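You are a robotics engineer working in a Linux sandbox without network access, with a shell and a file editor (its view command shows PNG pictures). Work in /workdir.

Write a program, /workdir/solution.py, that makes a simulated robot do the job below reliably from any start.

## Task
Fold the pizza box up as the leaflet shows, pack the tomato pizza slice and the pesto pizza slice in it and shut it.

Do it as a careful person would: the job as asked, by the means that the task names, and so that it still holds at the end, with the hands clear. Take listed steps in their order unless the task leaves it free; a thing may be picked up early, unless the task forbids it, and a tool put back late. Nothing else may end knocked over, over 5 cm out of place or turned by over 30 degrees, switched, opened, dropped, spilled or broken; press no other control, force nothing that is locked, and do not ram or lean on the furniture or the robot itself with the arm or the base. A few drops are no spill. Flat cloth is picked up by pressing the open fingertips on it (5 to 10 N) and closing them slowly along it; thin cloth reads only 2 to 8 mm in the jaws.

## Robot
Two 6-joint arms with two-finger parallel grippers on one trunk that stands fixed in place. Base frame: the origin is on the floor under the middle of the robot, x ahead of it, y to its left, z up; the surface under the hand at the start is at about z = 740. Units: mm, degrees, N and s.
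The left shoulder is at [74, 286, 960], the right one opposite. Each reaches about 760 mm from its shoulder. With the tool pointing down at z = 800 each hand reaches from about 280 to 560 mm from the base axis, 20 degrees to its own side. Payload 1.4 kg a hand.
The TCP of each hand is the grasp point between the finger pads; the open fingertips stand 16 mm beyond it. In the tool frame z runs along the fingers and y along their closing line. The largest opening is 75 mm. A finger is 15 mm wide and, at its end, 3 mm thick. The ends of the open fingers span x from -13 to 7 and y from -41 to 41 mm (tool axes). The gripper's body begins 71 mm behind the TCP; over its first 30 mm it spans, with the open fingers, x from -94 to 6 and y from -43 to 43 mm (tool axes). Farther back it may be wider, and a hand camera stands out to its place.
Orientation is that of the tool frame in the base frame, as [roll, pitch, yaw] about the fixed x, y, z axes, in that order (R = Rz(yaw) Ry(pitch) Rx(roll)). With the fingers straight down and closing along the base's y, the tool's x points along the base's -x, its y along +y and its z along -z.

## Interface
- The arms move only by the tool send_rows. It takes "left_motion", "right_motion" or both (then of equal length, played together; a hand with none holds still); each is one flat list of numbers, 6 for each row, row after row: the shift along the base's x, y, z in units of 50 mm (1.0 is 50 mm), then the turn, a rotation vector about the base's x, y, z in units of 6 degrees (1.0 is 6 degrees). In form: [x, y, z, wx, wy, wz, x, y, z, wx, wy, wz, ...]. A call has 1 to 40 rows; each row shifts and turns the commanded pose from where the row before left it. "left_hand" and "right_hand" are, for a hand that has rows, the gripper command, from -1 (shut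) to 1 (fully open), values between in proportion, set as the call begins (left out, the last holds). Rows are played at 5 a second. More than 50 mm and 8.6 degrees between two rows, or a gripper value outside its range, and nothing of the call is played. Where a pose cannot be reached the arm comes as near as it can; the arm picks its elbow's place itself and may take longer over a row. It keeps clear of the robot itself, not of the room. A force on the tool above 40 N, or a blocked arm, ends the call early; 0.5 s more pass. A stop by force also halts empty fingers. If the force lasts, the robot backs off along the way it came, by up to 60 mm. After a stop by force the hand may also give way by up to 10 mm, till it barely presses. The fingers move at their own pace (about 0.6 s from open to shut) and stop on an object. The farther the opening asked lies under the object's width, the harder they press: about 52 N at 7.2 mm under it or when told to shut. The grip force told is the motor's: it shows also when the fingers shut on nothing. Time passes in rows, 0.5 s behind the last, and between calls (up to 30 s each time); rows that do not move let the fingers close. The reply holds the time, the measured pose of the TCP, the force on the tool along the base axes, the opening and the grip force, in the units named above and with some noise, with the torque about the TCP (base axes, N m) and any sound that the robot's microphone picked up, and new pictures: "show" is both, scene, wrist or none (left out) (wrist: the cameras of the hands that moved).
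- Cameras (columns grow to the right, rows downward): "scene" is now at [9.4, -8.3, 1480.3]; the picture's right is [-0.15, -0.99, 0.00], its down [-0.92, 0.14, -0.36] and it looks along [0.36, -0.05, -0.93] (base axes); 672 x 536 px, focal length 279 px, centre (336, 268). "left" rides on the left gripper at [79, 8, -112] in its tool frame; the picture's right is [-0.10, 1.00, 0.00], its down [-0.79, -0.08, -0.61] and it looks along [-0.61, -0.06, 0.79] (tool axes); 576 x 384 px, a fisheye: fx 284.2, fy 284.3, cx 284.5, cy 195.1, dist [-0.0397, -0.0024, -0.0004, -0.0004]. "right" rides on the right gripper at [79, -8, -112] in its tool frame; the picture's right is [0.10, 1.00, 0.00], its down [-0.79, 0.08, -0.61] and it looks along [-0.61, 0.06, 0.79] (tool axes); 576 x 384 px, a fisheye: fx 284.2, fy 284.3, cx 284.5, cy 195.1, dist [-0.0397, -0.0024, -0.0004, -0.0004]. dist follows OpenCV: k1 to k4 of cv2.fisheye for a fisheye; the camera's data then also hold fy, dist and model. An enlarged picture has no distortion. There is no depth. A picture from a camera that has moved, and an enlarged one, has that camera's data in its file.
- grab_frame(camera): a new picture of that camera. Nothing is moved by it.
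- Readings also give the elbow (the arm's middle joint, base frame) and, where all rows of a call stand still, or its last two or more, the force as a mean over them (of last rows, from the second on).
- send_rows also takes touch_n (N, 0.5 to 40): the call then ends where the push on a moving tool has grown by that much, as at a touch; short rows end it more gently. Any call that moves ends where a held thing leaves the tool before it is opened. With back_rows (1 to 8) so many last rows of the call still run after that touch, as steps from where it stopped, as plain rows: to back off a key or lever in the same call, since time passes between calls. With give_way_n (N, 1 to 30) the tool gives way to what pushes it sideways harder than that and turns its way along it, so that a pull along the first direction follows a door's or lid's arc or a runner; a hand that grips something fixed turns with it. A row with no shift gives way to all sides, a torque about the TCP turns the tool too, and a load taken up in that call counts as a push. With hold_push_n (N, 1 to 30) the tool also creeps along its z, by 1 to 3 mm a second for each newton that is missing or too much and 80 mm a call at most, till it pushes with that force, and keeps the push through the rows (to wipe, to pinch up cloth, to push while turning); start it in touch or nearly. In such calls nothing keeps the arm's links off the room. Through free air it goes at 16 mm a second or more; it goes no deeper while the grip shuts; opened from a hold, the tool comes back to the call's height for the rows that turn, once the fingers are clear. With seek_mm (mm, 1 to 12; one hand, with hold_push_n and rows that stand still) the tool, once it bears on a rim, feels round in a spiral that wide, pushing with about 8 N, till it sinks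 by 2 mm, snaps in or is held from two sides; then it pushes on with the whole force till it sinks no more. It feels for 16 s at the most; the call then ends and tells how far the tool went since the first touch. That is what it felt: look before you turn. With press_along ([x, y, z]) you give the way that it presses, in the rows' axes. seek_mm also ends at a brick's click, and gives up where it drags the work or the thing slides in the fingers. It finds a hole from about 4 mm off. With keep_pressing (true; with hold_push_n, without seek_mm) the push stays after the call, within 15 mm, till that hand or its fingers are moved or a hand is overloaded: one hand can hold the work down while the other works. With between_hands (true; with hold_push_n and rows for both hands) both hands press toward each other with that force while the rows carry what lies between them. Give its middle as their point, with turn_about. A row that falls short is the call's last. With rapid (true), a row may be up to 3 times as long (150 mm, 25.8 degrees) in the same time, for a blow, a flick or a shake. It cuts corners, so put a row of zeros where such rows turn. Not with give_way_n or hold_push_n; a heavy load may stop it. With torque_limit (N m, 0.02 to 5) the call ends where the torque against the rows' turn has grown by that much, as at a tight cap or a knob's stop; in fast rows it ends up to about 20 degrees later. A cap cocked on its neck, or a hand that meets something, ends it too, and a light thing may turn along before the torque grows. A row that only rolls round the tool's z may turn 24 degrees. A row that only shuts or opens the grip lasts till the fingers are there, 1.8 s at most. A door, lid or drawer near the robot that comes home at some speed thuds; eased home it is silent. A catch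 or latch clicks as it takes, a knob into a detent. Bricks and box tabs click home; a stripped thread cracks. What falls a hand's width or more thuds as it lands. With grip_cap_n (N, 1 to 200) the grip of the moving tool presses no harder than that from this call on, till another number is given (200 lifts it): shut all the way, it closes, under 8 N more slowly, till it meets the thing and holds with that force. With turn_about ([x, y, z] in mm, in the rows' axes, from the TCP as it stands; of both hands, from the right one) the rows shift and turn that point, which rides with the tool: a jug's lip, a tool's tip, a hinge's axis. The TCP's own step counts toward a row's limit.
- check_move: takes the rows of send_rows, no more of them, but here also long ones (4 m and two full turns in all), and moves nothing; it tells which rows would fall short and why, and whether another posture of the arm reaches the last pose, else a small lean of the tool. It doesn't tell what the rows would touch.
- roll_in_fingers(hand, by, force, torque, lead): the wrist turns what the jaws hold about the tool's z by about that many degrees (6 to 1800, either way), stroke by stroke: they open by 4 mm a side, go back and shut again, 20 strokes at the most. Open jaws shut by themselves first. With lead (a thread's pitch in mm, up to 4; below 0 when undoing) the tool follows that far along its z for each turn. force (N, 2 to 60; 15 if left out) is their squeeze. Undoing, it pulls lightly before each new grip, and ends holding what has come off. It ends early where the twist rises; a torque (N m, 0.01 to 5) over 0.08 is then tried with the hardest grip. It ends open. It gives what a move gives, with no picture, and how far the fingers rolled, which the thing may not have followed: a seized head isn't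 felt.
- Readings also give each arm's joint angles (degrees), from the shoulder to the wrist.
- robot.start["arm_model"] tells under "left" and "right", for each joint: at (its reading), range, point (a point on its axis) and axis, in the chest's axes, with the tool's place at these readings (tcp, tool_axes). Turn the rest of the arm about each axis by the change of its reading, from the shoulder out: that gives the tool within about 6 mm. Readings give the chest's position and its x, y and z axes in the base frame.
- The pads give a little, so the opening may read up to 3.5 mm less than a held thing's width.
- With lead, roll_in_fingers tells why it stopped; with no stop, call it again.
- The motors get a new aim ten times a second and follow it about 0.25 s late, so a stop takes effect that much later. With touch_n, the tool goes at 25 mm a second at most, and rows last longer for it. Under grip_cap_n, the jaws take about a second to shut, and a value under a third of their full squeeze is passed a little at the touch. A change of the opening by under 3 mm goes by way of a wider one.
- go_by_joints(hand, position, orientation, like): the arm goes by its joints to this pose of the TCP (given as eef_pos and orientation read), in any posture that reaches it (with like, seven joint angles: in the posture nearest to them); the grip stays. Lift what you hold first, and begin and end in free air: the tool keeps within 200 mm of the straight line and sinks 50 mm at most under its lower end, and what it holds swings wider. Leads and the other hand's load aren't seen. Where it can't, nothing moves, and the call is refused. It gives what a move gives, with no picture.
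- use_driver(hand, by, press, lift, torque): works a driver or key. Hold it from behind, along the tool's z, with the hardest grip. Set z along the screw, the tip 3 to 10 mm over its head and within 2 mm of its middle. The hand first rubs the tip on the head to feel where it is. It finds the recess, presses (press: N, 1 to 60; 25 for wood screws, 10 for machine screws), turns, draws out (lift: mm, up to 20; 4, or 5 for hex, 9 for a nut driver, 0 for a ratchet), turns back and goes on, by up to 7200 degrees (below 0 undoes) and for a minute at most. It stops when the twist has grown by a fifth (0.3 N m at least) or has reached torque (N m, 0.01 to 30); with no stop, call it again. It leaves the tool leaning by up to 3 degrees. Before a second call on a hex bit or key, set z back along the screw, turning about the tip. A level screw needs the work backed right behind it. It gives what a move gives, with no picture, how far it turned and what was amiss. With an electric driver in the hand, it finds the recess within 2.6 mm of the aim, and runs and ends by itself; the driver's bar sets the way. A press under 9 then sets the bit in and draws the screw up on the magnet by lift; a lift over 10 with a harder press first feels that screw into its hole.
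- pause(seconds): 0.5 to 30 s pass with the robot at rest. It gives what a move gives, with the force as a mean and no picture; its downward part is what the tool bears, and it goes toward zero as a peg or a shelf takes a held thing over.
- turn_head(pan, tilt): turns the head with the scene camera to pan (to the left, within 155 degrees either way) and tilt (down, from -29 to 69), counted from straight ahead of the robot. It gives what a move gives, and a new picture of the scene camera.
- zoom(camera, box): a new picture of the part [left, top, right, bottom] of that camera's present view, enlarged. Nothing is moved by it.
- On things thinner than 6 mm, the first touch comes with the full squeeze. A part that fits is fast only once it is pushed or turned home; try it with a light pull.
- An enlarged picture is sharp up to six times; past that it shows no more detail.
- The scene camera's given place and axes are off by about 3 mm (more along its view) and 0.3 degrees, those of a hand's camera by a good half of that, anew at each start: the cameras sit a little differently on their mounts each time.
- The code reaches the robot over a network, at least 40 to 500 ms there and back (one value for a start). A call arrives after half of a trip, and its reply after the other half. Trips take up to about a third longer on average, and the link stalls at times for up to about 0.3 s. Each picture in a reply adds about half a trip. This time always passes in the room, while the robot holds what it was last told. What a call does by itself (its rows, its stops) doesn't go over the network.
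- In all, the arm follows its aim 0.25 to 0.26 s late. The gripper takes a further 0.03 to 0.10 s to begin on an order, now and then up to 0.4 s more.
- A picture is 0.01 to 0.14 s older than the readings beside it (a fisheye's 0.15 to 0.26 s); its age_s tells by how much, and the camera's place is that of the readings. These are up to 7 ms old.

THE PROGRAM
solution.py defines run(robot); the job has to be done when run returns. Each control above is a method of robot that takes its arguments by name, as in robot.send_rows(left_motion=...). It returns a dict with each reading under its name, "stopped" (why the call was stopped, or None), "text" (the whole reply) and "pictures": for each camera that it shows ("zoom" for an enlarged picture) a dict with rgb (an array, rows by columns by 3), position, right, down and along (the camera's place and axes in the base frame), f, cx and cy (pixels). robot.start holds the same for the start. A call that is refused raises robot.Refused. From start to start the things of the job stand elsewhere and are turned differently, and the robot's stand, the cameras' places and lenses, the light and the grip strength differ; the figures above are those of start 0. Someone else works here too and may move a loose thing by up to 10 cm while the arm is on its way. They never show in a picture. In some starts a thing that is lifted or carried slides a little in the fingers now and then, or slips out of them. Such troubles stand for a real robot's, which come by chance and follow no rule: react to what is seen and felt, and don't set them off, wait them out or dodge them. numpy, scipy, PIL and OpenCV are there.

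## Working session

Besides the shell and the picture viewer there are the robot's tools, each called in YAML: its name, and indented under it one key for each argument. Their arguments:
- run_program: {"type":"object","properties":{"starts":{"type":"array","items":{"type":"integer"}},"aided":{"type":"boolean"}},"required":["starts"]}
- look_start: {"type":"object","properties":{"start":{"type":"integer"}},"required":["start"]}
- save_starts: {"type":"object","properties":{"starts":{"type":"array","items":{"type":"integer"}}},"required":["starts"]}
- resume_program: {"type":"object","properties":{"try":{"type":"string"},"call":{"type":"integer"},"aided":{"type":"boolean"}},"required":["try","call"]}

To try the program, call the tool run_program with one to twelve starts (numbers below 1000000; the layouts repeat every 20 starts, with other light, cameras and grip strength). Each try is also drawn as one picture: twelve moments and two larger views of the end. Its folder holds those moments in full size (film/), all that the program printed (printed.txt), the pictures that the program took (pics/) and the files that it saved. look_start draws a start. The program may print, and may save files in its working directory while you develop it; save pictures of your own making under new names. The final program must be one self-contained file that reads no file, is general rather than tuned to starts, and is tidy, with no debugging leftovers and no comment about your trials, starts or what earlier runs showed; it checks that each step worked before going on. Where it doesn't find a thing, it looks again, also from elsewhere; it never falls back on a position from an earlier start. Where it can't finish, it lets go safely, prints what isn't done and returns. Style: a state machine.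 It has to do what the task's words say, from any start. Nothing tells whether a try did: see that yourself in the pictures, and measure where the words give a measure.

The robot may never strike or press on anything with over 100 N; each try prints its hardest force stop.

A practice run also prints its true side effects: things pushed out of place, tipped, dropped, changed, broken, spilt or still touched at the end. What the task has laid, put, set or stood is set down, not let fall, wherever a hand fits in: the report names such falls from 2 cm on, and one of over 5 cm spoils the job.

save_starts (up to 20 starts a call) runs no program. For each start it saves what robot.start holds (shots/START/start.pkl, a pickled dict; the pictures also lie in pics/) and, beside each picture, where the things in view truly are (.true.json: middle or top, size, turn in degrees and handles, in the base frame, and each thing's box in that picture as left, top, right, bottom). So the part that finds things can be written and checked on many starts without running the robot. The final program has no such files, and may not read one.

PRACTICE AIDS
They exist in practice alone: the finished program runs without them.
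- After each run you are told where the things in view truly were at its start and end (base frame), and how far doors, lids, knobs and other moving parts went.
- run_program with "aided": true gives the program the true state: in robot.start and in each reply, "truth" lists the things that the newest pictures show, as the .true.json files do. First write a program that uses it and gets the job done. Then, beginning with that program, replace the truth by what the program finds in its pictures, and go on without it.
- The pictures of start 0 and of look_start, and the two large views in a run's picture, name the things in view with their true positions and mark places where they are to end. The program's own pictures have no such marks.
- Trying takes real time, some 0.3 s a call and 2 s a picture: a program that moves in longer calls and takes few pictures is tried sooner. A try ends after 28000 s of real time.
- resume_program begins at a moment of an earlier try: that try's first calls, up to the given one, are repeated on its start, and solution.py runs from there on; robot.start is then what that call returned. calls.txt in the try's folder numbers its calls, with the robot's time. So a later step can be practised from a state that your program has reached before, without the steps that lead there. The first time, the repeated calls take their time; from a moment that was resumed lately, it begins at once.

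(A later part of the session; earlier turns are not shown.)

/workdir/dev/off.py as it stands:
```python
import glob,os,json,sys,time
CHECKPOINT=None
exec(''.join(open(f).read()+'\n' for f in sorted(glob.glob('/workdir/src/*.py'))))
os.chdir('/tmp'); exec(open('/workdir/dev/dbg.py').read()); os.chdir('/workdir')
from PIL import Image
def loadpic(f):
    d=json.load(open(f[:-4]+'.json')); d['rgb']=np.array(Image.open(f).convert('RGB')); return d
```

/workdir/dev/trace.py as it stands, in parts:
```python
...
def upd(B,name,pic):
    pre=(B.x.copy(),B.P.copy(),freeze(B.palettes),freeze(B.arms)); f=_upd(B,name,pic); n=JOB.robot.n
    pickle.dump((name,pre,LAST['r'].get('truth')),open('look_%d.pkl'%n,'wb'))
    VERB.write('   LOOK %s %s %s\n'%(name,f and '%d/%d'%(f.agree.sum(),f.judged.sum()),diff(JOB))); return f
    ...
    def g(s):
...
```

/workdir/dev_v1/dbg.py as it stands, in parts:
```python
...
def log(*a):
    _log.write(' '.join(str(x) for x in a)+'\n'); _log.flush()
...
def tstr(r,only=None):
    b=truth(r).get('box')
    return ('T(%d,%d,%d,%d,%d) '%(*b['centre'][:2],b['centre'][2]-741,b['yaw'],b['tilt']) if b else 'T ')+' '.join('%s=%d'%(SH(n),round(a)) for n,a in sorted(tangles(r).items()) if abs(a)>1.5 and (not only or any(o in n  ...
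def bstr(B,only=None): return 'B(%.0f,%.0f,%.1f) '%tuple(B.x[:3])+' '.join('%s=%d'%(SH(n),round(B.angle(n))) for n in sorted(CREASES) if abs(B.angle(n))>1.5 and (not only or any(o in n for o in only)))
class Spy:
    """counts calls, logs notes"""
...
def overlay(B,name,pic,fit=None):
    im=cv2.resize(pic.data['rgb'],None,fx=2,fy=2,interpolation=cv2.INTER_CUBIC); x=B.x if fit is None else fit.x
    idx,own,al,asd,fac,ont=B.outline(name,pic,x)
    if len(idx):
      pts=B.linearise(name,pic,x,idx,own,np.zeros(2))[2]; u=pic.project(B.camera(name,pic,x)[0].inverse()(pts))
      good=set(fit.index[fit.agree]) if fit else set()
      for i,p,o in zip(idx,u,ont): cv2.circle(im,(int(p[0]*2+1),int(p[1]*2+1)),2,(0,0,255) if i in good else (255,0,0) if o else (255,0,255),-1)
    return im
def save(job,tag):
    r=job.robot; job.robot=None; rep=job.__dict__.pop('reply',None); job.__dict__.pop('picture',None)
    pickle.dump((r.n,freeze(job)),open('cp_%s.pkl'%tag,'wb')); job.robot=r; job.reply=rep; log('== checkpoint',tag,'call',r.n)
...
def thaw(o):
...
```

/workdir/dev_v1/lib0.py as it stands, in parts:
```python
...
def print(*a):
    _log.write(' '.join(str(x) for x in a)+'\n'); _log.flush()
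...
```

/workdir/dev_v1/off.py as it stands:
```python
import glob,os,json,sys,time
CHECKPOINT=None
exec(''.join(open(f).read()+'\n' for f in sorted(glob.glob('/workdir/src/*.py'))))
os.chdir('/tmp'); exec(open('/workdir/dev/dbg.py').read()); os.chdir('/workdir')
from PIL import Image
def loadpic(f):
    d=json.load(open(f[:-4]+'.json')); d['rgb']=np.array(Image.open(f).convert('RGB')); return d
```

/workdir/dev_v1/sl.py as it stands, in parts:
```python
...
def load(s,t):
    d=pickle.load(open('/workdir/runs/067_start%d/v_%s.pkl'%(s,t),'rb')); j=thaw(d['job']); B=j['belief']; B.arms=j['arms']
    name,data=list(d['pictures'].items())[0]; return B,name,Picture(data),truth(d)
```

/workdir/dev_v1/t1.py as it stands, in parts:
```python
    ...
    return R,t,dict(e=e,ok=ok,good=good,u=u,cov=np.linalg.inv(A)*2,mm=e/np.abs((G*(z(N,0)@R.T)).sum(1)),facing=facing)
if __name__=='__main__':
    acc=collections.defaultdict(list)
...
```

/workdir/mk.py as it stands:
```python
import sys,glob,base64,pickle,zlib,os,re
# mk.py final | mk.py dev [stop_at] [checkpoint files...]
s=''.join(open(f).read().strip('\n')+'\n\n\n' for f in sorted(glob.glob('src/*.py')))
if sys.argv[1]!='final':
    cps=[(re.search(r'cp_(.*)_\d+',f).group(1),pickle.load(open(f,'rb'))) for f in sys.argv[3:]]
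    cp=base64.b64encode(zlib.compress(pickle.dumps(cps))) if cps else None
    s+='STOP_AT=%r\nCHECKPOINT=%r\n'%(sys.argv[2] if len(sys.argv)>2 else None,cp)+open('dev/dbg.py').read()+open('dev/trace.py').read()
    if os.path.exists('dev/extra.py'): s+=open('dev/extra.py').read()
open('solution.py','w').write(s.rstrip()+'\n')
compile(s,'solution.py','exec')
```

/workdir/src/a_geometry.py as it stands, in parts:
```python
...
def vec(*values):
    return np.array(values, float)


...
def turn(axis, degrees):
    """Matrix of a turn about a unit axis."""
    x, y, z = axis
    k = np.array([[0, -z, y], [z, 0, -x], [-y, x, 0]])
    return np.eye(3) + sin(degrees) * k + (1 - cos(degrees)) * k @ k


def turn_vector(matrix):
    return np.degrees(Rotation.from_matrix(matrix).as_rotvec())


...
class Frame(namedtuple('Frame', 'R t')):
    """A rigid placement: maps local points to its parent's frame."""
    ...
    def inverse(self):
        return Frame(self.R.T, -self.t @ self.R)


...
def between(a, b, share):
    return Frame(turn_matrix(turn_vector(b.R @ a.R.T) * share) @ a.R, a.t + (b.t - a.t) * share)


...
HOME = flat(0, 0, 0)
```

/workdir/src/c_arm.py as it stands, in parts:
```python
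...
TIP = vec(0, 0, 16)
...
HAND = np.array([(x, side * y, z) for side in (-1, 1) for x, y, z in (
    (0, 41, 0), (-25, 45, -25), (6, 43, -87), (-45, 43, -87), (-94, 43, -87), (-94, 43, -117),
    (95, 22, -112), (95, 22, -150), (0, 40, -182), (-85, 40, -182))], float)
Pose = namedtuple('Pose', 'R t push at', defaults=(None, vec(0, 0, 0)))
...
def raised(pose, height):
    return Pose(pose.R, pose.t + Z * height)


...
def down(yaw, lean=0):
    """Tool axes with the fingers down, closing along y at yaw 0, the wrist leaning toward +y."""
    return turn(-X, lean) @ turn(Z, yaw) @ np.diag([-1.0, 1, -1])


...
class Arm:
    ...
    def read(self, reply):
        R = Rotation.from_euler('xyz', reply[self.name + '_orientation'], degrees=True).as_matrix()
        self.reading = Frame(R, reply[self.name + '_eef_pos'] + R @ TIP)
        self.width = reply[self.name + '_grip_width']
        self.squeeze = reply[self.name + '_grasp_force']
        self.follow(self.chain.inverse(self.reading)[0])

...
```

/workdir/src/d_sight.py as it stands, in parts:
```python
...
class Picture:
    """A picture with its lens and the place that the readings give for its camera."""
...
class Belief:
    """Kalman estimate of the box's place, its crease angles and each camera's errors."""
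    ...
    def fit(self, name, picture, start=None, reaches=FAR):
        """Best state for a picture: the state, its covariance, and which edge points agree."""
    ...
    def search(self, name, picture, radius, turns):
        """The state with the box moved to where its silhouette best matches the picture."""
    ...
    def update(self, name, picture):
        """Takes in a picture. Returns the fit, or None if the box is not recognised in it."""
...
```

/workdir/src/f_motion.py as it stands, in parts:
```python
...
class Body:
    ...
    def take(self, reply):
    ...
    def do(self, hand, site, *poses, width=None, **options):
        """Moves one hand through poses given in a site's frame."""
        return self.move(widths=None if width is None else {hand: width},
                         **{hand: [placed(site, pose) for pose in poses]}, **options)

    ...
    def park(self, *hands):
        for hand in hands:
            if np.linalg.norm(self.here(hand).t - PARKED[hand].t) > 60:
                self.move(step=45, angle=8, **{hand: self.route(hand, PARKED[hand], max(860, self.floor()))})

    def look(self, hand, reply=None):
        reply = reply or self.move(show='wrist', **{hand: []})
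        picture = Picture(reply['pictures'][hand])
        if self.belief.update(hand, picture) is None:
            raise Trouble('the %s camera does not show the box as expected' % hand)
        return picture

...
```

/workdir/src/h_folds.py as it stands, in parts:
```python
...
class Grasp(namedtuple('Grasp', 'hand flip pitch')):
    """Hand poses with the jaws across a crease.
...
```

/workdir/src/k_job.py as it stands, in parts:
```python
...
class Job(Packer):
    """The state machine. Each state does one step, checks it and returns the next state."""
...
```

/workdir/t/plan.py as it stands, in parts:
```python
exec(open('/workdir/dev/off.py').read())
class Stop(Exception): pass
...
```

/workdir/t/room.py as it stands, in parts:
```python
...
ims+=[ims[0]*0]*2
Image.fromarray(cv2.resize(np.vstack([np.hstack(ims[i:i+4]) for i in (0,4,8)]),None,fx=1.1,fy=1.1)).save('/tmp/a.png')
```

```bash
cd /workdir; for s in 2 6 1 7; do echo "== $s"; grep -v "NOTE.*taken\|NOTE.*head" runs/068_start$s/log.txt | cut -c1-190 | head -$([ $s = 2 ] && echo 70 || echo 14); done
```

```text
== 2
3 == survey t=7 T(384,166,0,21,0)  d(-2,3,-0) 
12 shift [382 169  21] goal [345. 160.] 0 -> [355 160  14]
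24 stroke side- ('left', -1, 0) 0->11 true 14   [357 152  14] d(6,-3,0) 
36 stroke side- ('left', -1, 0) 11->31 true 30   [382 160  17] d(6,-3,0) 
  NOTE 38 stopped in row 6 (left hand): the force on the tool passed its limit at 40 N (the readings are from after the stop); the commanded pose is now the measured one
38 TROUBLE in side_walls ['shift:1634', 'shift_box:1056', 'drag:1070'] the arm stopped: stopped in row 6 (left hand): the force on the tool passed its limit at 40 N (the readings are from af
41 == recover t=79 T(376,163,0,17,0)  d(9,-5,0) 
43 == survey t=86 T(376,163,0,17,0)  d(4,-1,1) 
58 stroke side- ('left', -1, 0) 28->81 true 79  bent 148 [389 161  18] d(9,-3,0) 
65 shift [389 161  18] goal [345. 160.] 0 -> [342 161   0]
80 stroke side- ('left', -1, 0) 81->87 true 86  bent 148 [348 159   0] d(10,-1,-0) be- -2/-7
92 stroke side+ ('left', 1, 0) 1->5 true 6   [344 156   0] d(8,-3,0) 
104 stroke side+ ('left', 1, 0) 5->22 true 22   [330 156  -1] d(8,-2,-0) 
116 stroke side+ ('left', 1, 0) 22->37 true 35   [302 158  -4] d(11,-3,0) 
131 stroke side+ ('left', 1, 0) 37->85 true 83  bent 148 [294 159  -4] d(8,-1,1) 
131 == side_walls t=314 T(286,160,1,-5,0) side+=83 side-=85 d(8,-1,1) 
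139 shift [294 159  -4] goal [345. 160.] 0 -> [343 158   0]
173 shift [342 159   2] goal [375. 160.] -10 -> [374 161 -10]
183 == ears t=494 T(374,158,1,-12,0) be+=88 be-=88 fe+=88 fe-=89 d(5,6,-1) 
195 stroke top ('left', -1, 0) 0->4 true 5 -1  [384 161 -13] d(9,5,-1) 
  NOTE 204 stopped in row 6 (left hand): the held thing left the tool; the commanded pose is now the measured one
208 stroke top ('left', -1, 0) 4->9 true 9 0  [394 180 -13] d(12,7,-1) inner 5/0
215 shift [394 180 -13] goal [345. 160.] 0 -> [343 158   0]
227 stroke top ('left', -1, 0) 9->12 true 12 0  [346 178   0] d(10,4,0) fe- 83/89
239 stroke top ('left', -1, 0) 12->19 true 15 0  [349 187   1] d(11,-9,1) fe- 83/89
246 shift [349 187   1] goal [345. 160.] 10 -> [343 160  11]
274 == front_wall t=692 T(334,158,0,11,0) front=90 fe+=90 fe-=90 inner=105 top=73 d(11,-0,0) fe- 83/90 inner 100/105
282 shift [345 158  11] goal [345. 100.] 0 -> [345  97   0]
  NOTE 288 heard: click, click
291 == tabs t=740 T(333,96,1,0,0) top=86 d(12,2,-1) fe- 84/89
303 stroke wing- ('left', 1, 0) 0->0 true 0   [344 101   0] d(11,4,-0) fe- 84/89
314 stroke wing- ('left', 1, 0) 0->0 true 0   [344 104   0] d(11,5,0) fe- 84/89
325 stroke wing- ('left', 1, 0) 0->0 true 0   [344 106   1] d(12,6,1) fe- 84/89
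336 stroke wing- ('left', 1, 0) 0->0 true 1   [344 108   1] d(13,6,1) fe- 84/89
348 stroke wing- ('left', 1, 0) 0->25 true 24   [347 108   1] d(13,5,1) fe- 84/89
363 stroke wing- ('left', 1, 0) 25->92 true 88  bent 162 [346 109   1] d(11,6,1) fe- 84/89 wing- 93/88
374 stroke wing+ ('left', -1, -10) 0->1 true 0   [339 112   0] d(5,8,0) 
386 stroke wing+ ('left', -1, 0) 1->21 true 20   [338 113   0] d(4,8,-1) 
401 stroke wing+ ('left', -1, 0) 21->93 true 93  bent 162 [339 113   1] d(6,8,0) 
413 stroke flap ('left', 1, 0) 0->23 true 22   [338 111   1] d(5,4,0) be- 74/87
427 stroke flap ('left', 1, 0) 23->50 true 50  bent 105 [339 110   1] d(6,3,0) be+ 81/88 be- 69/87
427 == lid_edges t=1031 T(333,107,1,1,0) flap=50 wing+=93 wing-=87 d(6,3,0) be+ 81/88 be- 69/87
441 == back_wall t=1095 T(333,106,0,1,0) back=38 be+=89 be-=88 d(5,2,0) be- 66/88 fe- 84/89
441 == slices t=1095 T(333,106,0,1,0) top=86 d(5,2,0) be- 66/88 fe- 84/89
449 shift [338 108   1] goal [360. 100.] 10 -> [358  95  11]
482 == shut t=1217 T(353,99,0,11,0) back=53 be+=88 be-=88 lid=54 d(3,8,0) back 60/53 be- 68/88 flap 83/40
== 6
3 == survey t=6 T(356,120,0,1,0)  d(5,4,-0) 
15 stroke side- ('left', -1, 0) 0->11 true 14   [362 117   0] d(6,-2,-1) 
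27 stroke side- ('left', -1, 0) 11->31 true 29   [387 119   3] d(5,-1,-1) 
42 stroke side- ('left', -1, 0) 31->63 true 32  bent 148 [408 128   4] d(-14,7,-1) side- 64/32
49 shift [408 128   4] goal [345. 100.] 0 -> [359 105  -2]
64 stroke side- ('left', -1, 0) 63->79 true 76  bent 148 [364 104  -2] d(2,-1,-2) 
79 stroke side- ('left', -1, 0) 79->88 true 86  bent 148 [368 104  -1] d(4,-1,-2) be- 2/-8
91 stroke side+ ('left', 1, 0) 0->13 true 14   [358 103   0] d(1,-2,-0) 
103 stroke side+ ('left', 1, 0) 13->30 true 29   [332 108  -3] d(2,-1,0) 
  NOTE 110 stopped in row 5 (left hand): the arm was blocked (hand on something outside); the commanded pose is now the measured one
113 stroke side+ ('left', 1, 0) 30->27 true 25   [313 112  -4] d(4,-1,1) 
115 TROUBLE in side_walls ['fold:1153', 'stroke:1169', 'look:946'] the left camera does not show the box as expected
118 == recover t=298 T(308,114,1,-5,0)  d(6,1,0) side+ 29/23
120 == survey t=305 T(308,114,1,-5,0)  d(7,-1,-0) side- 98/85
== 1
3 == survey t=6 T(470,170,0,14,0)  d(1,-1,-0) 
9 shift [471 169  14] goal [345. 120.] 0 -> [349 122   3]
21 stroke side- ('left', -1, 0) 0->13 true 14   [346 124   2] d(-16,-0,0) 
33 stroke side- ('left', -1, 0) 13->27 true 26   [373 126   4] d(-16,1,-0) 
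45 stroke side- ('left', -1, 0) 27->40 true 37   [402 125   4] d(-16,1,0) 
52 shift [402 125   4] goal [345. 100.] 0 -> [350 102   0]
67 stroke side- ('left', -1, 0) 40->83 true 81  bent 148 [352 101   0] d(-19,0,0) be- 5/-1
79 stroke side+ ('left', 1, 0) 0->12 true 12   [346 104   0] d(-18,2,1) be- 5/-1
  NOTE 88 stopped in row 1 (left hand): the force on the tool passed its limit at 40 N (the readings are from after the stop); the commanded pose is now the measured one
91 stroke side+ ('left', 1, 0) 12->27 true 26   [326 102  -1] d(-17,-3,1) 
92 TROUBLE in side_walls ['stroke:1167', 'approach:953', 'look:946'] the left camera does not show the box as expected
95 == recover t=222 T(343,105,0,-2,0)  d(-17,-3,1) 
97 == survey t=229 T(343,105,0,-2,0)  d(-3,-0,-0) side- 86/80
99 TROUBLE in side_walls ['fold:1153', 'stroke:1169', 'look:946'] the left camera does not show the box as expected
== 7
3 == survey t=6 T(251,49,0,-23,0)  d(3,2,-0) 
10 shift [254  51 -23] goal [345. 100.] 0 -> [324  87 -19]
  NOTE 11 left hand out of reach, approached as far as the arm can: row 24 (row 24: the arm would meet the robot's body; short by 14.0 mm and 1.0 degrees)
11 TROUBLE in side_walls ['fold:1153', 'stroke:1167', 'approach:953'] the arm fell short of a pose
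14 == recover t=36 T(314,85,0,-18,0)  d(10,2,-1) 
16 == survey t=42 T(314,85,0,-18,0)  d(8,4,0) 
  NOTE 17 left hand out of reach, approached as far as the arm can: row 17 (row 17: the arm would meet the robot's body; short by 9.0 mm and 1.0 degrees)
17 TROUBLE in side_walls ['fold:1153', 'stroke:1167', 'approach:953'] the arm fell short of a pose
20 == recover t=51 T(314,85,0,-18,0)  d(8,4,0) 
22 == survey t=56 T(314,85,0,-18,0)  d(8,3,0) 
  NOTE 23 left hand out of reach, approached as far as the arm can: row 17 (row 17: the arm would meet the robot's body; short by 6.0 mm and 1.0 degrees)
23 TROUBLE in side_walls ['fold:1153', 'stroke:1167', 'approach:953'] the arm fell short of a pose
26 == recover t=65 T(314,85,0,-18,0)  d(8,3,0) 
28 == survey t=70 T(314,85,0,-18,0)  d(8,3,0) 
```

```bash
cd /workdir; cat > t/look.py <<'E'
exec(open('/workdir/dev/off.py').read())
def replay(run,n):
    d='/workdir/runs/%s/'%run; name,(x,P,pal,arms),T=pickle.load(open(d+'look_%d.pkl'%n,'rb'))
    pic=Picture(loadpic(d+'pics/%03d_%s.png'%(n,name))); B=Belief.__new__(Belief); B.x,B.P,B.palettes,B.arms=x,P,thaw(pal),thaw(arms)
    return B,name,pic,dict(truth=T or [])
if __name__=='__main__' and len(sys.argv)>1 and sys.argv[0].endswith('look.py'):
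    ims=[]
    for a in sys.argv[1:]:
        run,n=a.split(':'); B,name,pic,T=replay(run,int(n)); print(a,name,bstr(B),'|',tstr(T),B.palettes[name].__dict__)
        im0=overlay(B,name,pic); f=B.fit(name,pic); print('  first',f.agree.sum(),f.judged.sum()); g=B.update(name,pic); print('  after',g and (g.agree.sum(),g.judged.sum()),bstr(B))
        ims.append(np.hstack([cv2.resize(i,(691,461),interpolation=cv2.INTER_AREA) for i in (im0,overlay(B,name,pic,g or f))]))
    Image.fromarray(np.vstack(ims)).save('/tmp/a.png')
E
ls runs/068_start6/pics | sed -n '60,70p' | tr '\n' ' '; ls runs/068_start6/look* | tr '\n' ' ' | sed 's/runs.068_start6.look_//g'; python3 t/look.py 068_start6:115 068_start1:92
```

```text
141_left.png 142_left.json 142_left.png 143_left.json 143_left.png 149_scene.json 149_scene.png 150_left.json 150_left.png 151_left.json 151_left.png 103.pkl 104.pkl 105.pkl 113.pkl 114.pkl 115.pkl 120.pkl 121.pkl 122.pkl 127.pkl 128.pkl 129.pkl 134.pkl 135.pkl 136.pkl 141.pkl 142.pkl 143.pkl 148.pkl 149.pkl 15.pkl 150.pkl 155.pkl 156.pkl 157.pkl 16.pkl 17.pkl 27.pkl 28.pkl 29.pkl 3.pkl 4.pkl 42.pkl 43.pkl 49.pkl 5.pkl 50.pkl 51.pkl 64.pkl 65.pkl 66.pkl 79.pkl 80.pkl 81.pkl 91.pkl 92.pkl 93.pkl 068_start6:115 left B(314,115,-4.7) be-=-7 fe-=-7 side+=29 side-=88 | T(310,113,12,-5,8) back=2 be-=-8 fe-=-8 side+=18 side-=85 {'table': -0.09013056755065918, 'card': 0.19485926628112793}
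  first 11 143
  after (np.int64(144), np.int64(157)) B(361,109,0.2) be-=-8 fe-=-8 side+=16 side-=87Traceback (most recent call last):
  File "/workdir/t/look.py", line 9, in <module>
    run,n=a.split(':'); B,name,pic,T=replay(run,int(n)); print(a,name,bstr(B),'|',tstr(T),B.palettes[name].__dict__)
                                     ~~~~~~^^^^^^^^^^^^
  File "/workdir/t/look.py", line 4, in replay
    pic=Picture(loadpic(d+'pics/%03d_%s.png'%(n,name))); B=Belief.__new__(Belief); B.x,B.P,B.palettes,B.arms=x,P,thaw(pal),thaw(arms)
                ~~~~~~~^^^^^^^^^^^^^^^^^^^^^^^^^^^^^^^
  File "<string>", line 7, in loadpic
FileNotFoundError: [Errno 2] No such file or directory: '/workdir/runs/068_start1/pics/092_left.json'
```

View /tmp/a.png

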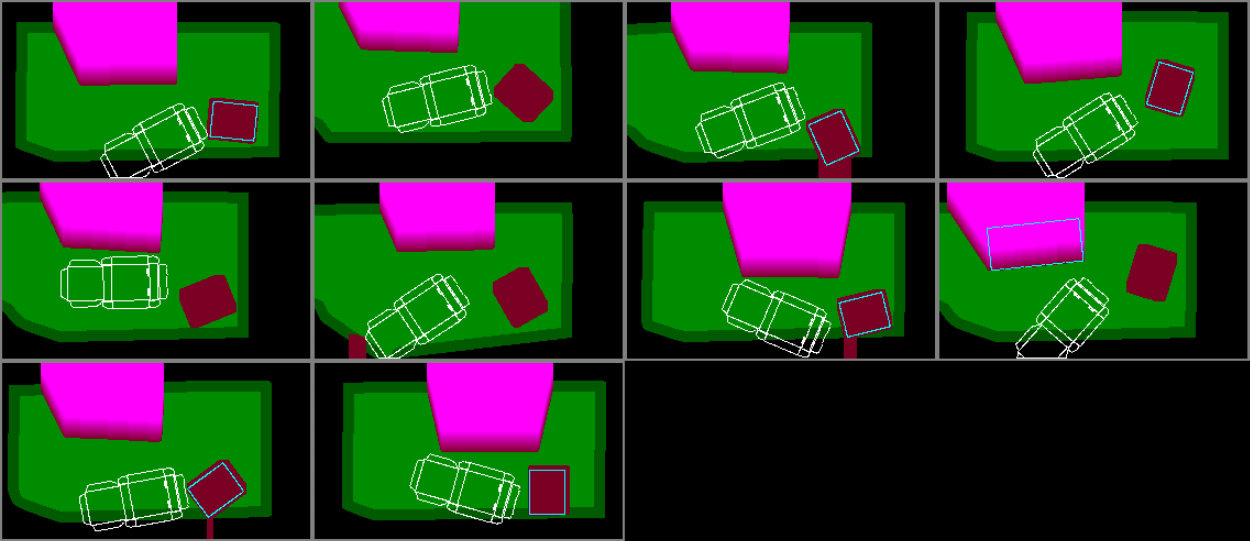

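```bash
cd /workdir; df -h /workdir | tail -1; cat > V <<'E'
# V run from to
awk -v a=$2 -v b=$3 '/^[0-9]/{n=$1} n>=a&&n<=b' runs/$1/verb.txt | sed 's/[fb]e[+-]=-\?[0-9]* \?//g; s/Grasp(hand=//; s/flip=//; s/pitch=//' | sed "${4:-s/xxx//}" | cut -c1-170
E
sh V 068_start6 92 115; echo; sh V 068_start1 80 92; sed -n '108,118p' runs/068_start6/calls.txt | cut -c1-100
```

```text
/dev/vda        252G  2.1G   80G   3% /
92 stroke:1167 l[83  0 47] w75.1 g0 F[0 0 0] T(357,105,1,0,0) side+=14 side-=85
   LOOK left 144/155 d(2,-2,-1) 
93 stroke:1169 l[83  0  8] w75.1 g0 F[0 0 0] T(357,105,1,0,0) side+=14 side-=85
   LOOK left 97/120 d(2,-1,-1) 
94 draw_up:1199 l[81 -1 -3] w74.3 g0 F[  1   0 -14] T(357,105,1,0,0) side+=14 side-=85
95 draw_up:1200 l[83 -2 -4] w61.8 g8 F[ -1   0 -16] T(359,105,0,0,0) side+=15 side-=85
96 draw_up:1204 l[81 -3 -4] w61.9 g6 F[ -2   0 -17] T(358,105,0,0,0) side+=16 side-=85
97 draw_up:1207 l[77 -3 -5] w61.7 g14 F[ -3   0 -21] T(358,105,0,0,0) side+=16 side-=85
98 draw_up:1210 l[73  2  3] w57.2 g10 F[ -2   0 -19] T(358,105,0,0,0) side+=44 side-=85
99 draw_up:1210 l[69  2  7] w51.6 g8 F[ -5   0 -18] T(358,105,0,0,0) side+=62 side-=85
100 draw_up:1219 l[67 -4  8] w31.7 g8 F[-2  0 -7] T(334,109,0,-3,0) side+=38 side-=85
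101 draw_up:1221 l[74 -5 13] w56.4 g0 F[-2  0 -2] T(331,109,0,-3,0) side+=29 side-=85
102 stroke:1178 l[72 -6 26] w56.7 g0 F[-1 -1  2] T(330,109,0,-3,0) side+=29 side-=85
103 stroke:1179 l[86  1 46] w74.7 g0 F[0 0 0] T(330,109,0,-3,0) side+=29 side-=85
   LOOK left 140/151 d(2,-1,0) 
   ARRANGE 'left', 1, 0) at [332.3 107.8  -2.9] 0.0s
104 stroke:1167 l[81 -1 49] w74.7 g0 F[ 0  0 -1] T(330,109,0,-3,0) side+=29 side-=85
   LOOK left 121/149 d(1,-0,0) 
105 stroke:1169 l[79  0 11] w74.7 g0 F[0 0 0] T(330,109,0,-3,0) side+=29 side-=85
   LOOK left 107/115 d(2,-0,-0) 
106 draw_up:1199 l[77 -1 -2] w74.7 g0 F[  2   0 -14] T(330,109,0,-3,0) side+=29 side-=85
107 draw_up:1200 l[75 -1 -2] w69.8 g6 F[  1   0 -17] T(330,109,0,-3,0) side+=30 side-=85
108 draw_up:1204 l[74 -1 -3] w69.8 g6 F[ -1   0 -18] T(330,109,0,-3,0) side+=30 side-=85
109 draw_up:1207 l[68 -1 -4] w67.3 g12 F[ -3   0 -21] T(330,109,0,-3,0) side+=31 side-=85
110 draw_up:1210 l[74  3  8] w52.1 g1 F[ -4   0 -20] T(319,112,1,-4,0) side+=27 side-=85
111 stroke:1176 l[77  1  9] w67.0 g0 F[ 1  1 -4] T(311,113,0,-5,0) side+=25 side-=85
112 stroke:1178 l[69  3 19] w67.0 g0 F[1 0 2] T(309,113,0,-5,0) side+=25 side-=85
113 stroke:1179 l[70  0 43] w74.9 g0 F[1 0 1] T(309,113,0,-5,0) side+=25 side-=85
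   LOOK left 135/149 d(4,-1,1) 
   ARRANGE 'left', 1, 0) at [313.4 112.4  -4.4] 0.0s
114 stroke:1167 l[72  1 44] w74.9 g0 F[1 1 0] T(309,113,0,-5,0) side+=25 side-=85
   LOOK left 125/148 d(5,2,0) 
115 stroke:1169 l[74  0 10] w74.9 g0 F[ 2  1 -3] T(310,113,12,-5,8) back=2 side+=18 side-=85
   LOOK left None d(4,2,0) side+ 29/18

80 stroke:1167 l[82 -2 46] w75.1 g0 F[ 0  0 -2] T(364,102,1,-1,0) side+=12 side-=80
   LOOK left 88/131 d(-17,-2,1) 
81 stroke:1169 l[81  0  9] w75.1 g0 F[ 0  0 -1] T(364,102,0,-1,0) side+=10 side-=80
   LOOK left 58/87 d(-17,-2,1) 
82 draw_up:1199 l[79  2 -6] w74.8 g0 F[  1   0 -12] T(364,102,0,-1,0) side+=9 side-=80
83 draw_up:1200 l[81  1 -7] w66.3 g8 F[ -1   0 -16] T(363,102,0,-1,0) side+=10 side-=80
84 draw_up:1204 l[78  1 -7] w66.3 g8 F[ -2   0 -17] T(363,102,0,-1,0) side+=10 side-=80
85 draw_up:1207 l[74 -1 -9] w65.8 g14 F[ -3   0 -21] T(363,102,0,-1,0) side+=11 side-=80
86 draw_up:1210 l[71  1  1] w61.8 g11 F[ -3   1 -19] T(363,102,0,-1,0) side+=39 side-=80
87 draw_up:1210 l[65  1  4] w50.9 g3 F[ -4   1 -18] T(354,103,0,-2,0) side+=48 side-=80
88 draw_up:1219 l[75 -3 11] w42.9 g0 F[-3  0 -9] T(346,105,0,-2,0) side+=26 side-=80
89 stroke:1176 l[76 -4 13] w57.9 g0 F[ 1  0 -1] T(345,104,0,-2,0) side+=26 side-=80
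90 stroke:1178 l[66  1 20] w58.0 g0 F[1 0 3] T(343,105,0,-2,0) side+=26 side-=80
91 stroke:1179 l[70  2 38] w75.0 g0 F[1 0 3] T(343,105,0,-2,0) side+=26 side-=80
   LOOK left 80/128 d(-17,-3,1) 
   ARRANGE 'left', 1, 0) at [325.8 101.8  -1.3] 0.0s
92 stroke:1167 l[65  4 37] w75.0 g0 F[2 0 3] T(343,105,0,-2,0) side+=26 side-=80
   LOOK left None d(-17,-3,1) 
108 279.4 s send_rows
109 281.7 s send_rows
110 284.0 s send_rows
111 285.5 s send_rows
112 286.8 s send_rows
113 288.6 s send_rows
114 291.1 s send_rows
115 293.2 s send_rows
116 295.3 s send_rows
117 296.6 s send_rows
118 298.5 s send_rows
```

```bash
cd /workdir; python3 - <<'E'
s=open('t/look.py').read()
s=s.replace("pic=Picture(loadpic(d+'pics/%03d_%s.png'%(n,name)));","pic=Picture(loadpic([f for k in (0,1,-1) for f in glob.glob(d+'pics/%03d_%s.png'%(n+k,name))][0]));")
open('t/look.py','w').write(s)
E
grep LOOK runs/068_start1/verb.txt | head -12 | cut -c1-60 | tr '\n' ';'; ls runs/068_start1/pics/*.png | head -12 | xargs -n1 basename | tr '\n' ' '; ls runs/068_start1/look_?.pkl runs/068_start1/look_1?.pkl | xargs -n1 basename | tr '\n' ' '; sh V 068_start2 37 39; sh V 068_start2 4 12;  sh V 068_start2 292 303 's/side[+-]=8.//g;s/front=.*top=..//'
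```

```text
   LOOK scene 314/331 d(1,-1,-0) ;   LOOK left 113/143 d(-0,-0,0) ;   LOOK left 76/120 d(-12,-3,1) ;   LOOK left 79/125 d(-15,-1,0) ;   LOOK left 61/93 d(-16,-0,-0) ;   LOOK left 92/139 d(-16,-0,0) ;   LOOK left 91/139 d(-16,0,0) ;   LOOK left 61/88 d(-16,-0,0) ;   LOOK left 134/148 d(-16,1,-0) ;   LOOK left 143/158 d(-17,2,0) ;   LOOK left 111/122 d(-15,-0,0) ;   LOOK left 140/150 d(-16,1,0) ;000_left.png 000_right.png 000_scene.png 004_scene.png 005_left.png 012_left.png 013_left.png 015_left.png 028_left.png 029_left.png 031_left.png 044_left.png look_10.pkl look_11.pkl look_3.pkl look_4.pkl look_9.pkl 37 shift_box:1055 l[-1 32 51] w74.7 g0 F[ 0  0 -1] T(376,163,1,17,0) side-=30
   LOOK left 116/132 d(9,-5,0) 
38 drag:1070 l[-2 30  0] w74.7 g0 F[ 0  0 -9] T(376,163,0,17,0) side-=30
39 let_go:1471 l[-3 31  0] w74.7 g0 F[ 0  0 -2] T(376,163,0,17,0) side-=30
4 shift_box:1055 l[-2 30 52] w75.1 g0 F[ 0  0 -1] T(384,166,0,21,0) 
   LOOK left 138/162 d(1,3,-0) 
5 drag:1070 l[-2 31  0] w75.0 g0 F[ 0  0 -9] T(384,166,0,21,0) 
6 drag:1073 l[-38  36   0] w75.1 g0 F[ -3   1 -10] T(354,158,0,15,0) 
7 drag:1081 l[-36  35   2] w75.1 g0 F[ -3   1 -10] T(354,158,0,15,0) 
8 drag:1081 l[-35  36   3] w75.1 g0 F[ -3   1 -12] T(354,158,0,15,0) 
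9 drag:1081 l[-35  36   3] w75.0 g0 F[ -3   1 -12] T(354,158,0,15,0) 
10 drag:1082 l[-33  35   3] w74.7 g0 F[  0   0 -10] T(354,158,0,15,0) 
11 shift_box:1057 l[-32  34  58] w75.1 g0 F[0 0 1] T(354,158,0,15,0) 
12 shift_box:1060 l[-2 30 58] w75.1 g0 F[0 0 1] T(354,158,0,15,0) 
   LOOK left 129/141 d(1,2,-1) 
   ARRANGE 'left', -1, 0) at [355.1 160.   14.2] 18.6s
292 arrange:1027 T(333,96,1,0,0) 
   ARRANGE 'left', 1, 0) at [344.9  98.5  -0.6] 2.5s
293 stroke:1167 l[-72 211  42] w74.9 g0 F[ 1 -2 -3] T(333,96,1,0,0)  
   LOOK left 127/127 d(11,3,-1) fe- 84/89
294 stroke:1169 l[-76 212   4] w74.9 g0 F[ 1 -1 -4] T(333,96,1,0,0)  
   LOOK left 114/115 d(11,3,-1) fe- 84/89
295 draw_up:1199 l[-77 214  -1] w74.8 g0 F[  0  -2 -20] T(333,96,1,0,0)  
296 draw_up:1200 l[-74 214  -1] w68.5 g6 F[  1  -2 -24] T(333,96,1,0,0)  
297 draw_up:1204 l[-73 214  -1] w68.5 g7 F[  2  -2 -25] T(333,96,1,0,0)  
298 draw_up:1207 l[-73 215  -1] w68.6 g16 F[  3  -1 -22] T(333,96,1,0,0)  
299 draw_up:1210 l[-62 217   4] w48.9 g0 F[  2   0 -18] T(333,97,1,0,0)  
300 draw_up:1219 l[-58 215   4] w34.7 g0 F[ -1  -1 -10] T(332,98,1,0,0)  
301 draw_up:1221 l[-68 214   6] w59.6 g0 F[ 0 -2 -9] T(333,97,1,0,0)  
302 stroke:1178 l[-66 218  18] w59.7 g0 F[0 0 0] T(333,97,1,0,0)  
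303 stroke:1179 l[-72 215  43] w74.4 g0 F[ 1 -2 -3] T(333,97,1,0,0)  
   LOOK left 126/127 d(11,4,-0) fe- 84/89
   ARRANGE 'left', 1, 0) at [344.4 101.3  -0.3] 0.0s
```

```bash
cd /workdir; head -14 runs/068_start1/calls.txt | tr '\n' ';'; cat > dev/extra.py <<'E'
def run(robot):
    global JOB
    LAST['r']=robot.start; j=JOB=Job(Spy(robot)); j.park('right'); h='left'; a=j.arms[h]; res=[]
    j.do(h,HOME,Pose(down(0),vec(340,150,900)),step=40)
    for y,z,roll in ((110,745,0),(110,790,0),(110,835,0),(300,745,0),(110,750,24),(110,750,-24)):
        for yaw in range(-180,180,30):
            if roll and abs(abs(yaw)-90)>31: continue
            R=turn(Y,roll)@down(yaw); xs=np.arange(340,100,-8.); P=[Frame(R,vec(x,y,z)) for x in xs]
            if a.chain.inverse(P[0])[1]<3: continue
            way=[between(a.command,P[0],k) for k in(.25,.5,.75)]+P; rows=[]; last=a.command
            for g in way: rows+=[*(g(-TIP)-last(-TIP))/50,*turn_vector(g.R@last.R.T)/6]; last=g
            t=robot.check_move(left_motion=[float(v) for v in rows])['text']; m=re.search(r"row (\d+): the arm would meet the robot's body",t)
            res.append((y,z,roll,yaw,t))
            if m and int(m.group(1))>4:
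                k=int(m.group(1))-4; pts=P[k](HAND); log(y,z,roll,yaw,'x',xs[k],'minx %.0f'%pts[:,0].min(),'pt',HAND[pts[:,0].argmin()],'margin %.0f'%a.chain.inverse(P[k])[1])
            else: log(y,z,roll,yaw,t[-150:].replace('\n',' '))
    pickle.dump(res,open('res.pkl','wb'))
    def lag(): return (a.chain.inverse(a.command)[0]-a.q).round(2).tolist()
    for p in (Pose(down(20),vec(360,120,830)),Pose(down(-60),vec(330,200,820))):
        j.do(h,HOME,p); log('rows',lag()); c=a.command
        t0=time.time(); r=j.take(j.robot.go_by_joints(hand=h,position=c(-TIP).tolist(),orientation=Rotation.from_matrix(c.R).as_euler('xyz',degrees=True).tolist())); log('gbj',lag(),r['time_s'])
        j.do(h,HOME,raised(p,20)); log('up',lag()); j.do(h,HOME,p); log('down',lag())
    log(r['text'])
E
python3 mk.py dev
```

```text
1 3.1 s send_rows;2 5.5 s send_rows;3 6.9 s turn_head;4 13.7 s send_rows;5 16.3 s send_rows;6 21.3 s send_rows;7 22.5 s send_rows;8 24.9 s send_rows;9 25.9 s send_rows;10 28.9 s send_rows;11 31.1 s send_rows;12 34.1 s send_rows;13 36.4 s send_rows;14 37.9 s send_rows;
```

run_program:
  starts: [6]
  aided: true

```text
start 6: the program ran to its end; ended at 26 s after 52 calls; force stops 0; side effects: none; picture: runs/069_start6/film.png
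truly, at the start (base frame, mm): pizza box middle [356.0, 120.0, 741.0], turned 1.0 degrees; tomato pizza slice middle [458.0, -245.0, 763.0], turned -113.0 degrees; pizza box inside top [356.0, 122.0, 743.0], turned 1.0 degrees; pesto pizza slice middle [547.0, -290.0, 763.0], turned -120.0 degrees; pizza box lid flap middle [352.0, 421.0, 741.0], turned to 0.0 degrees (shut 90.0, open 0.0); pizza box lid middle [353.0, 326.0, 741.0], turned to 0.0 degrees (shut 90.0, open 0.0); pizza box right lid wing middle [444.0, 330.0, 741.0], turned to 0.0 degrees (shut 90.0, open 0.0); pizza box left lid wing middle [262.0, 327.0, 741.0], turned to 0.0 degrees (shut 90.0, open 0.0); slim beaker middle [400.0, -790.0, 796.0], turned -90.0 degrees; pizza box back wall middle [354.0, 226.0, 741.0], turned to -0.0 degrees (shut 90.0, open 0.0); pizza box right back ear middle [454.0, 226.0, 741.0], turned to 0.0 degrees (shut 90.0, open 0.0); beaker ring middle [256.0, -839.0, 748.0], turned -82.0 degrees; pizza box left back ear middle [255.0, 223.0, 741.0], turned to 0.0 degrees (shut 90.0, open 0.0); spacer tube middle [430.0, -900.0, 790.0], turned -90.0 degrees; leaflet middle [656.0, 231.0, 873.0], turned -80.0 degrees; serving board middle [502.0, -267.0, 746.0], turned -116.0 degrees
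truly, at the end (base frame, mm): pizza box middle [356.0, 120.0, 741.0], turned 1.0 degrees; tomato pizza slice middle [458.0, -245.0, 763.0], turned -113.0 degrees; pizza box inside top [356.0, 122.0, 743.0], turned 1.0 degrees; pesto pizza slice middle [547.0, -290.0, 763.0], turned -120.0 degrees; pizza box back wall middle [354.0, 226.0, 741.0], turned to -0.0 degrees (shut 90.0, open 0.0); pizza box left back ear middle [255.0, 223.0, 741.0], turned to 0.0 degrees (shut 90.0, open 0.0); pizza box left side middle [256.0, 119.0, 741.0], turned to 0.0 degrees (shut 90.0, open 0.0); pizza box right back ear middle [454.0, 226.0, 741.0], turned to 0.0 degrees (shut 90.0, open 0.0); pizza box lid middle [353.0, 326.0, 741.0], turned to 0.0 degrees (shut 90.0, open 0.0); pizza box right side middle [456.0, 122.0, 741.0], turned to 0.0 degrees (shut 90.0, open 0.0); pizza box left lid wing middle [262.0, 327.0, 741.0], turned to 0.0 degrees (shut 90.0, open 0.0); pizza box right lid wing middle [444.0, 330.0, 741.0], turned to 0.0 degrees (shut 90.0, open 0.0); pizza box front wall middle [358.0, 15.0, 741.0], turned to -0.0 degrees (shut 90.0, open 0.0); pizza box left front ear middle [258.0, 13.0, 741.0], turned to 0.0 degrees (shut 90.0, open 0.0); pizza box wall top middle [358.0, -7.0, 741.0], turned to 0.0 degrees (shut 90.0, open 0.0); pizza box right front ear middle [457.0, 16.0, 741.0], turned to 0.0 degrees (shut 90.0, open 0.0)
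truly, parts that move: pizza box lid flap turns from 90 (shut) to 0 (open) degrees: 0 at the start, 0 to 0 on the way, 0 at the end; pizza box lid turns from 90 (shut) to 0 (open) degrees: 0 at the start, 0 to 0 on the way, 0 at the end; pizza box right lid wing turns from 90 (shut) to 0 (open) degrees: 0 at the start, 0 to 0 on the way, 0 at the end; pizza box left lid wing turns from 90 (shut) to 0 (open) degrees: 0 at the start, 0 to 0 on the way, 0 at the end; pizza box back wall turns from 90 (shut) to 0 (open) degrees: -0 at the start, -0 to -0 on the way, -0 at the end; pizza box right back ear turns from 90 (shut) to 0 (open) degrees: 0 at the start, 0 to 0 on the way, 0 at the end; pizza box left back ear turns from 90 (shut) to 0 (open) degrees: 0 at the start, 0 to 0 on the way, 0 at the end; pizza box right side turns from 90 (shut) to 0 (open) degrees: 0 at the start, 0 to 0 on the way, 0 at the end
```

```bash
cd /workdir; sh L | cut -c1-150 | grep -v '^left_\|^right_'
```

```text
=== runs/069_start6
110 745 0 -150 x 268.0 minx 165 pt [-94. -43. -87.] margin 19
110 745 0 -120 x 260.0 minx 176 pt [-94. -43. -87.] margin 45
110 745 0 -90 x 220.0 minx 175 pt [-25. -45. -25.] margin 43
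110 745 0 -60 x 220.0 minx 153 pt [  95.  -22. -112.] margin 46
110 745 0 -30 x 196.0 minx 103 pt [  95.  -22. -112.] margin 41
110 745 0 0 x 164.0 minx 69 pt [  95.  -22. -112.] margin 33
110 745 0 30 x 196.0 minx 103 pt [  95.   22. -112.] margin 33
110 745 0 60 x 212.0 minx 145 pt [  95.   22. -112.] margin 17
110 790 0 -150 x 268.0 minx 165 pt [-94. -43. -87.] margin 19
110 790 0 -120 x 252.0 minx 168 pt [-94. -43. -87.] margin 46
110 790 0 -90 x 220.0 minx 175 pt [-25. -45. -25.] margin 46
110 790 0 -60 x 212.0 minx 145 pt [  95.  -22. -112.] margin 47
110 790 0 -30 x 196.0 minx 103 pt [  95.  -22. -112.] margin 44
110 790 0 0 x 164.0 minx 69 pt [  95.  -22. -112.] margin 36
110 790 0 30 x 196.0 minx 103 pt [  95.   22. -112.] margin 36
110 790 0 60 x 212.0 minx 145 pt [  95.   22. -112.] margin 17
110 835 0 -150 x 204.0 minx 101 pt [-94. -43. -87.] margin 31
110 835 0 -120 x 204.0 minx 120 pt [-94. -43. -87.] margin 43
110 835 0 -90 x 204.0 minx 159 pt [-25. -45. -25.] margin 43
110 835 0 -60 x 196.0 minx 129 pt [  95.  -22. -112.] margin 43
110 835 0 -30 x 188.0 minx 95 pt [  95.  -22. -112.] margin 43
110 835 0 0 x 164.0 minx 69 pt [  95.  -22. -112.] margin 41
110 835 0 30 x 188.0 minx 95 pt [  95.   22. -112.] margin 40
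110 835 0 60 x 196.0 minx 129 pt [  95.   22. -112.] margin 14
300 745 0 -120 x 260.0 minx 176 pt [-94. -43. -87.] margin 10
300 745 0 -90 x 220.0 minx 175 pt [-25. -45. -25.] margin 15
300 745 0 -60 x 220.0 minx 153 pt [  95.  -22. -112.] margin 20
300 745 0 -30 x 196.0 minx 103 pt [  95.  -22. -112.] margin 17
300 745 0 0 x 204.0 minx 109 pt [  95.  -22. -112.] margin 20
300 745 0 30 x 196.0 minx 103 pt [  95.   22. -112.] margin 17
300 745 0 60 x 212.0 minx 145 pt [  95.   22. -112.] margin 18
300 745 0 90 x 220.0 minx 175 pt [-25.  45. -25.] margin 15
300 745 0 120 x 260.0 minx 176 pt [-94.  43. -87.] margin 10
110 750 24 -120 x 220.0 minx 178 pt [-94. -43. -87.] margin 42
110 750 24 -90 x 188.0 minx 151 pt [  0. -41.   0.] margin 45
110 750 24 -60 x 188.0 minx 156 pt [  0. -41.   0.] margin 44
110 750 24 60 x 188.0 minx 156 pt [ 0. 41.  0.] margin 26
110 750 24 90  30, 31, 32, 33 (row 18: joint 6 at its end (1 is at the shoulder); short by 8.0 mm and 0.0 degrees; no clear posture reaches the last p
110 750 -24 -120 x 268.0 minx 124 pt [ -85.  -40. -182.] margin 32
110 750 -24 -90 x 252.0 minx 141 pt [   0.  -40. -182.] margin 34
110 750 -24 -60 x 260.0 minx 138 pt [  95.  -22. -150.] margin 36
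110 750 -24 60 x 276.0 minx 154 pt [  95.   22. -150.] margin 17
rows [0.06, 0.44, -0.27, -0.07, -0.1, -0.13]
gbj [0.02, 0.35, -0.23, -0.02, -0.1, -0.07] 17.2
up [0.15, -0.38, -0.43, 0.36, 0.03, 0.06]
down [0.07, 0.5, -0.18, 0.13, -0.04, -0.02]
rows [-0.17, -0.27, -0.12, 0.14, 0.02, -0.39]
gbj [-0.1, -0.35, -0.02, -0.01, 0.04, -0.31] 24.1
up [-0.18, -0.44, -0.13, 0.05, 0.02, -0.4]
down [-0.05, 0.2, 0.3, -0.38, 0.06, -0.26]
time_s: 24.1
chest position: [0.3, 0.1, 960.1]
chest axes: [[1.0, 0.0, 0.0], [0.0, 1.0, 0.0], [0.0, 0.0, 1.0]]
head pan, tilt: [7.2, 56.8]
```

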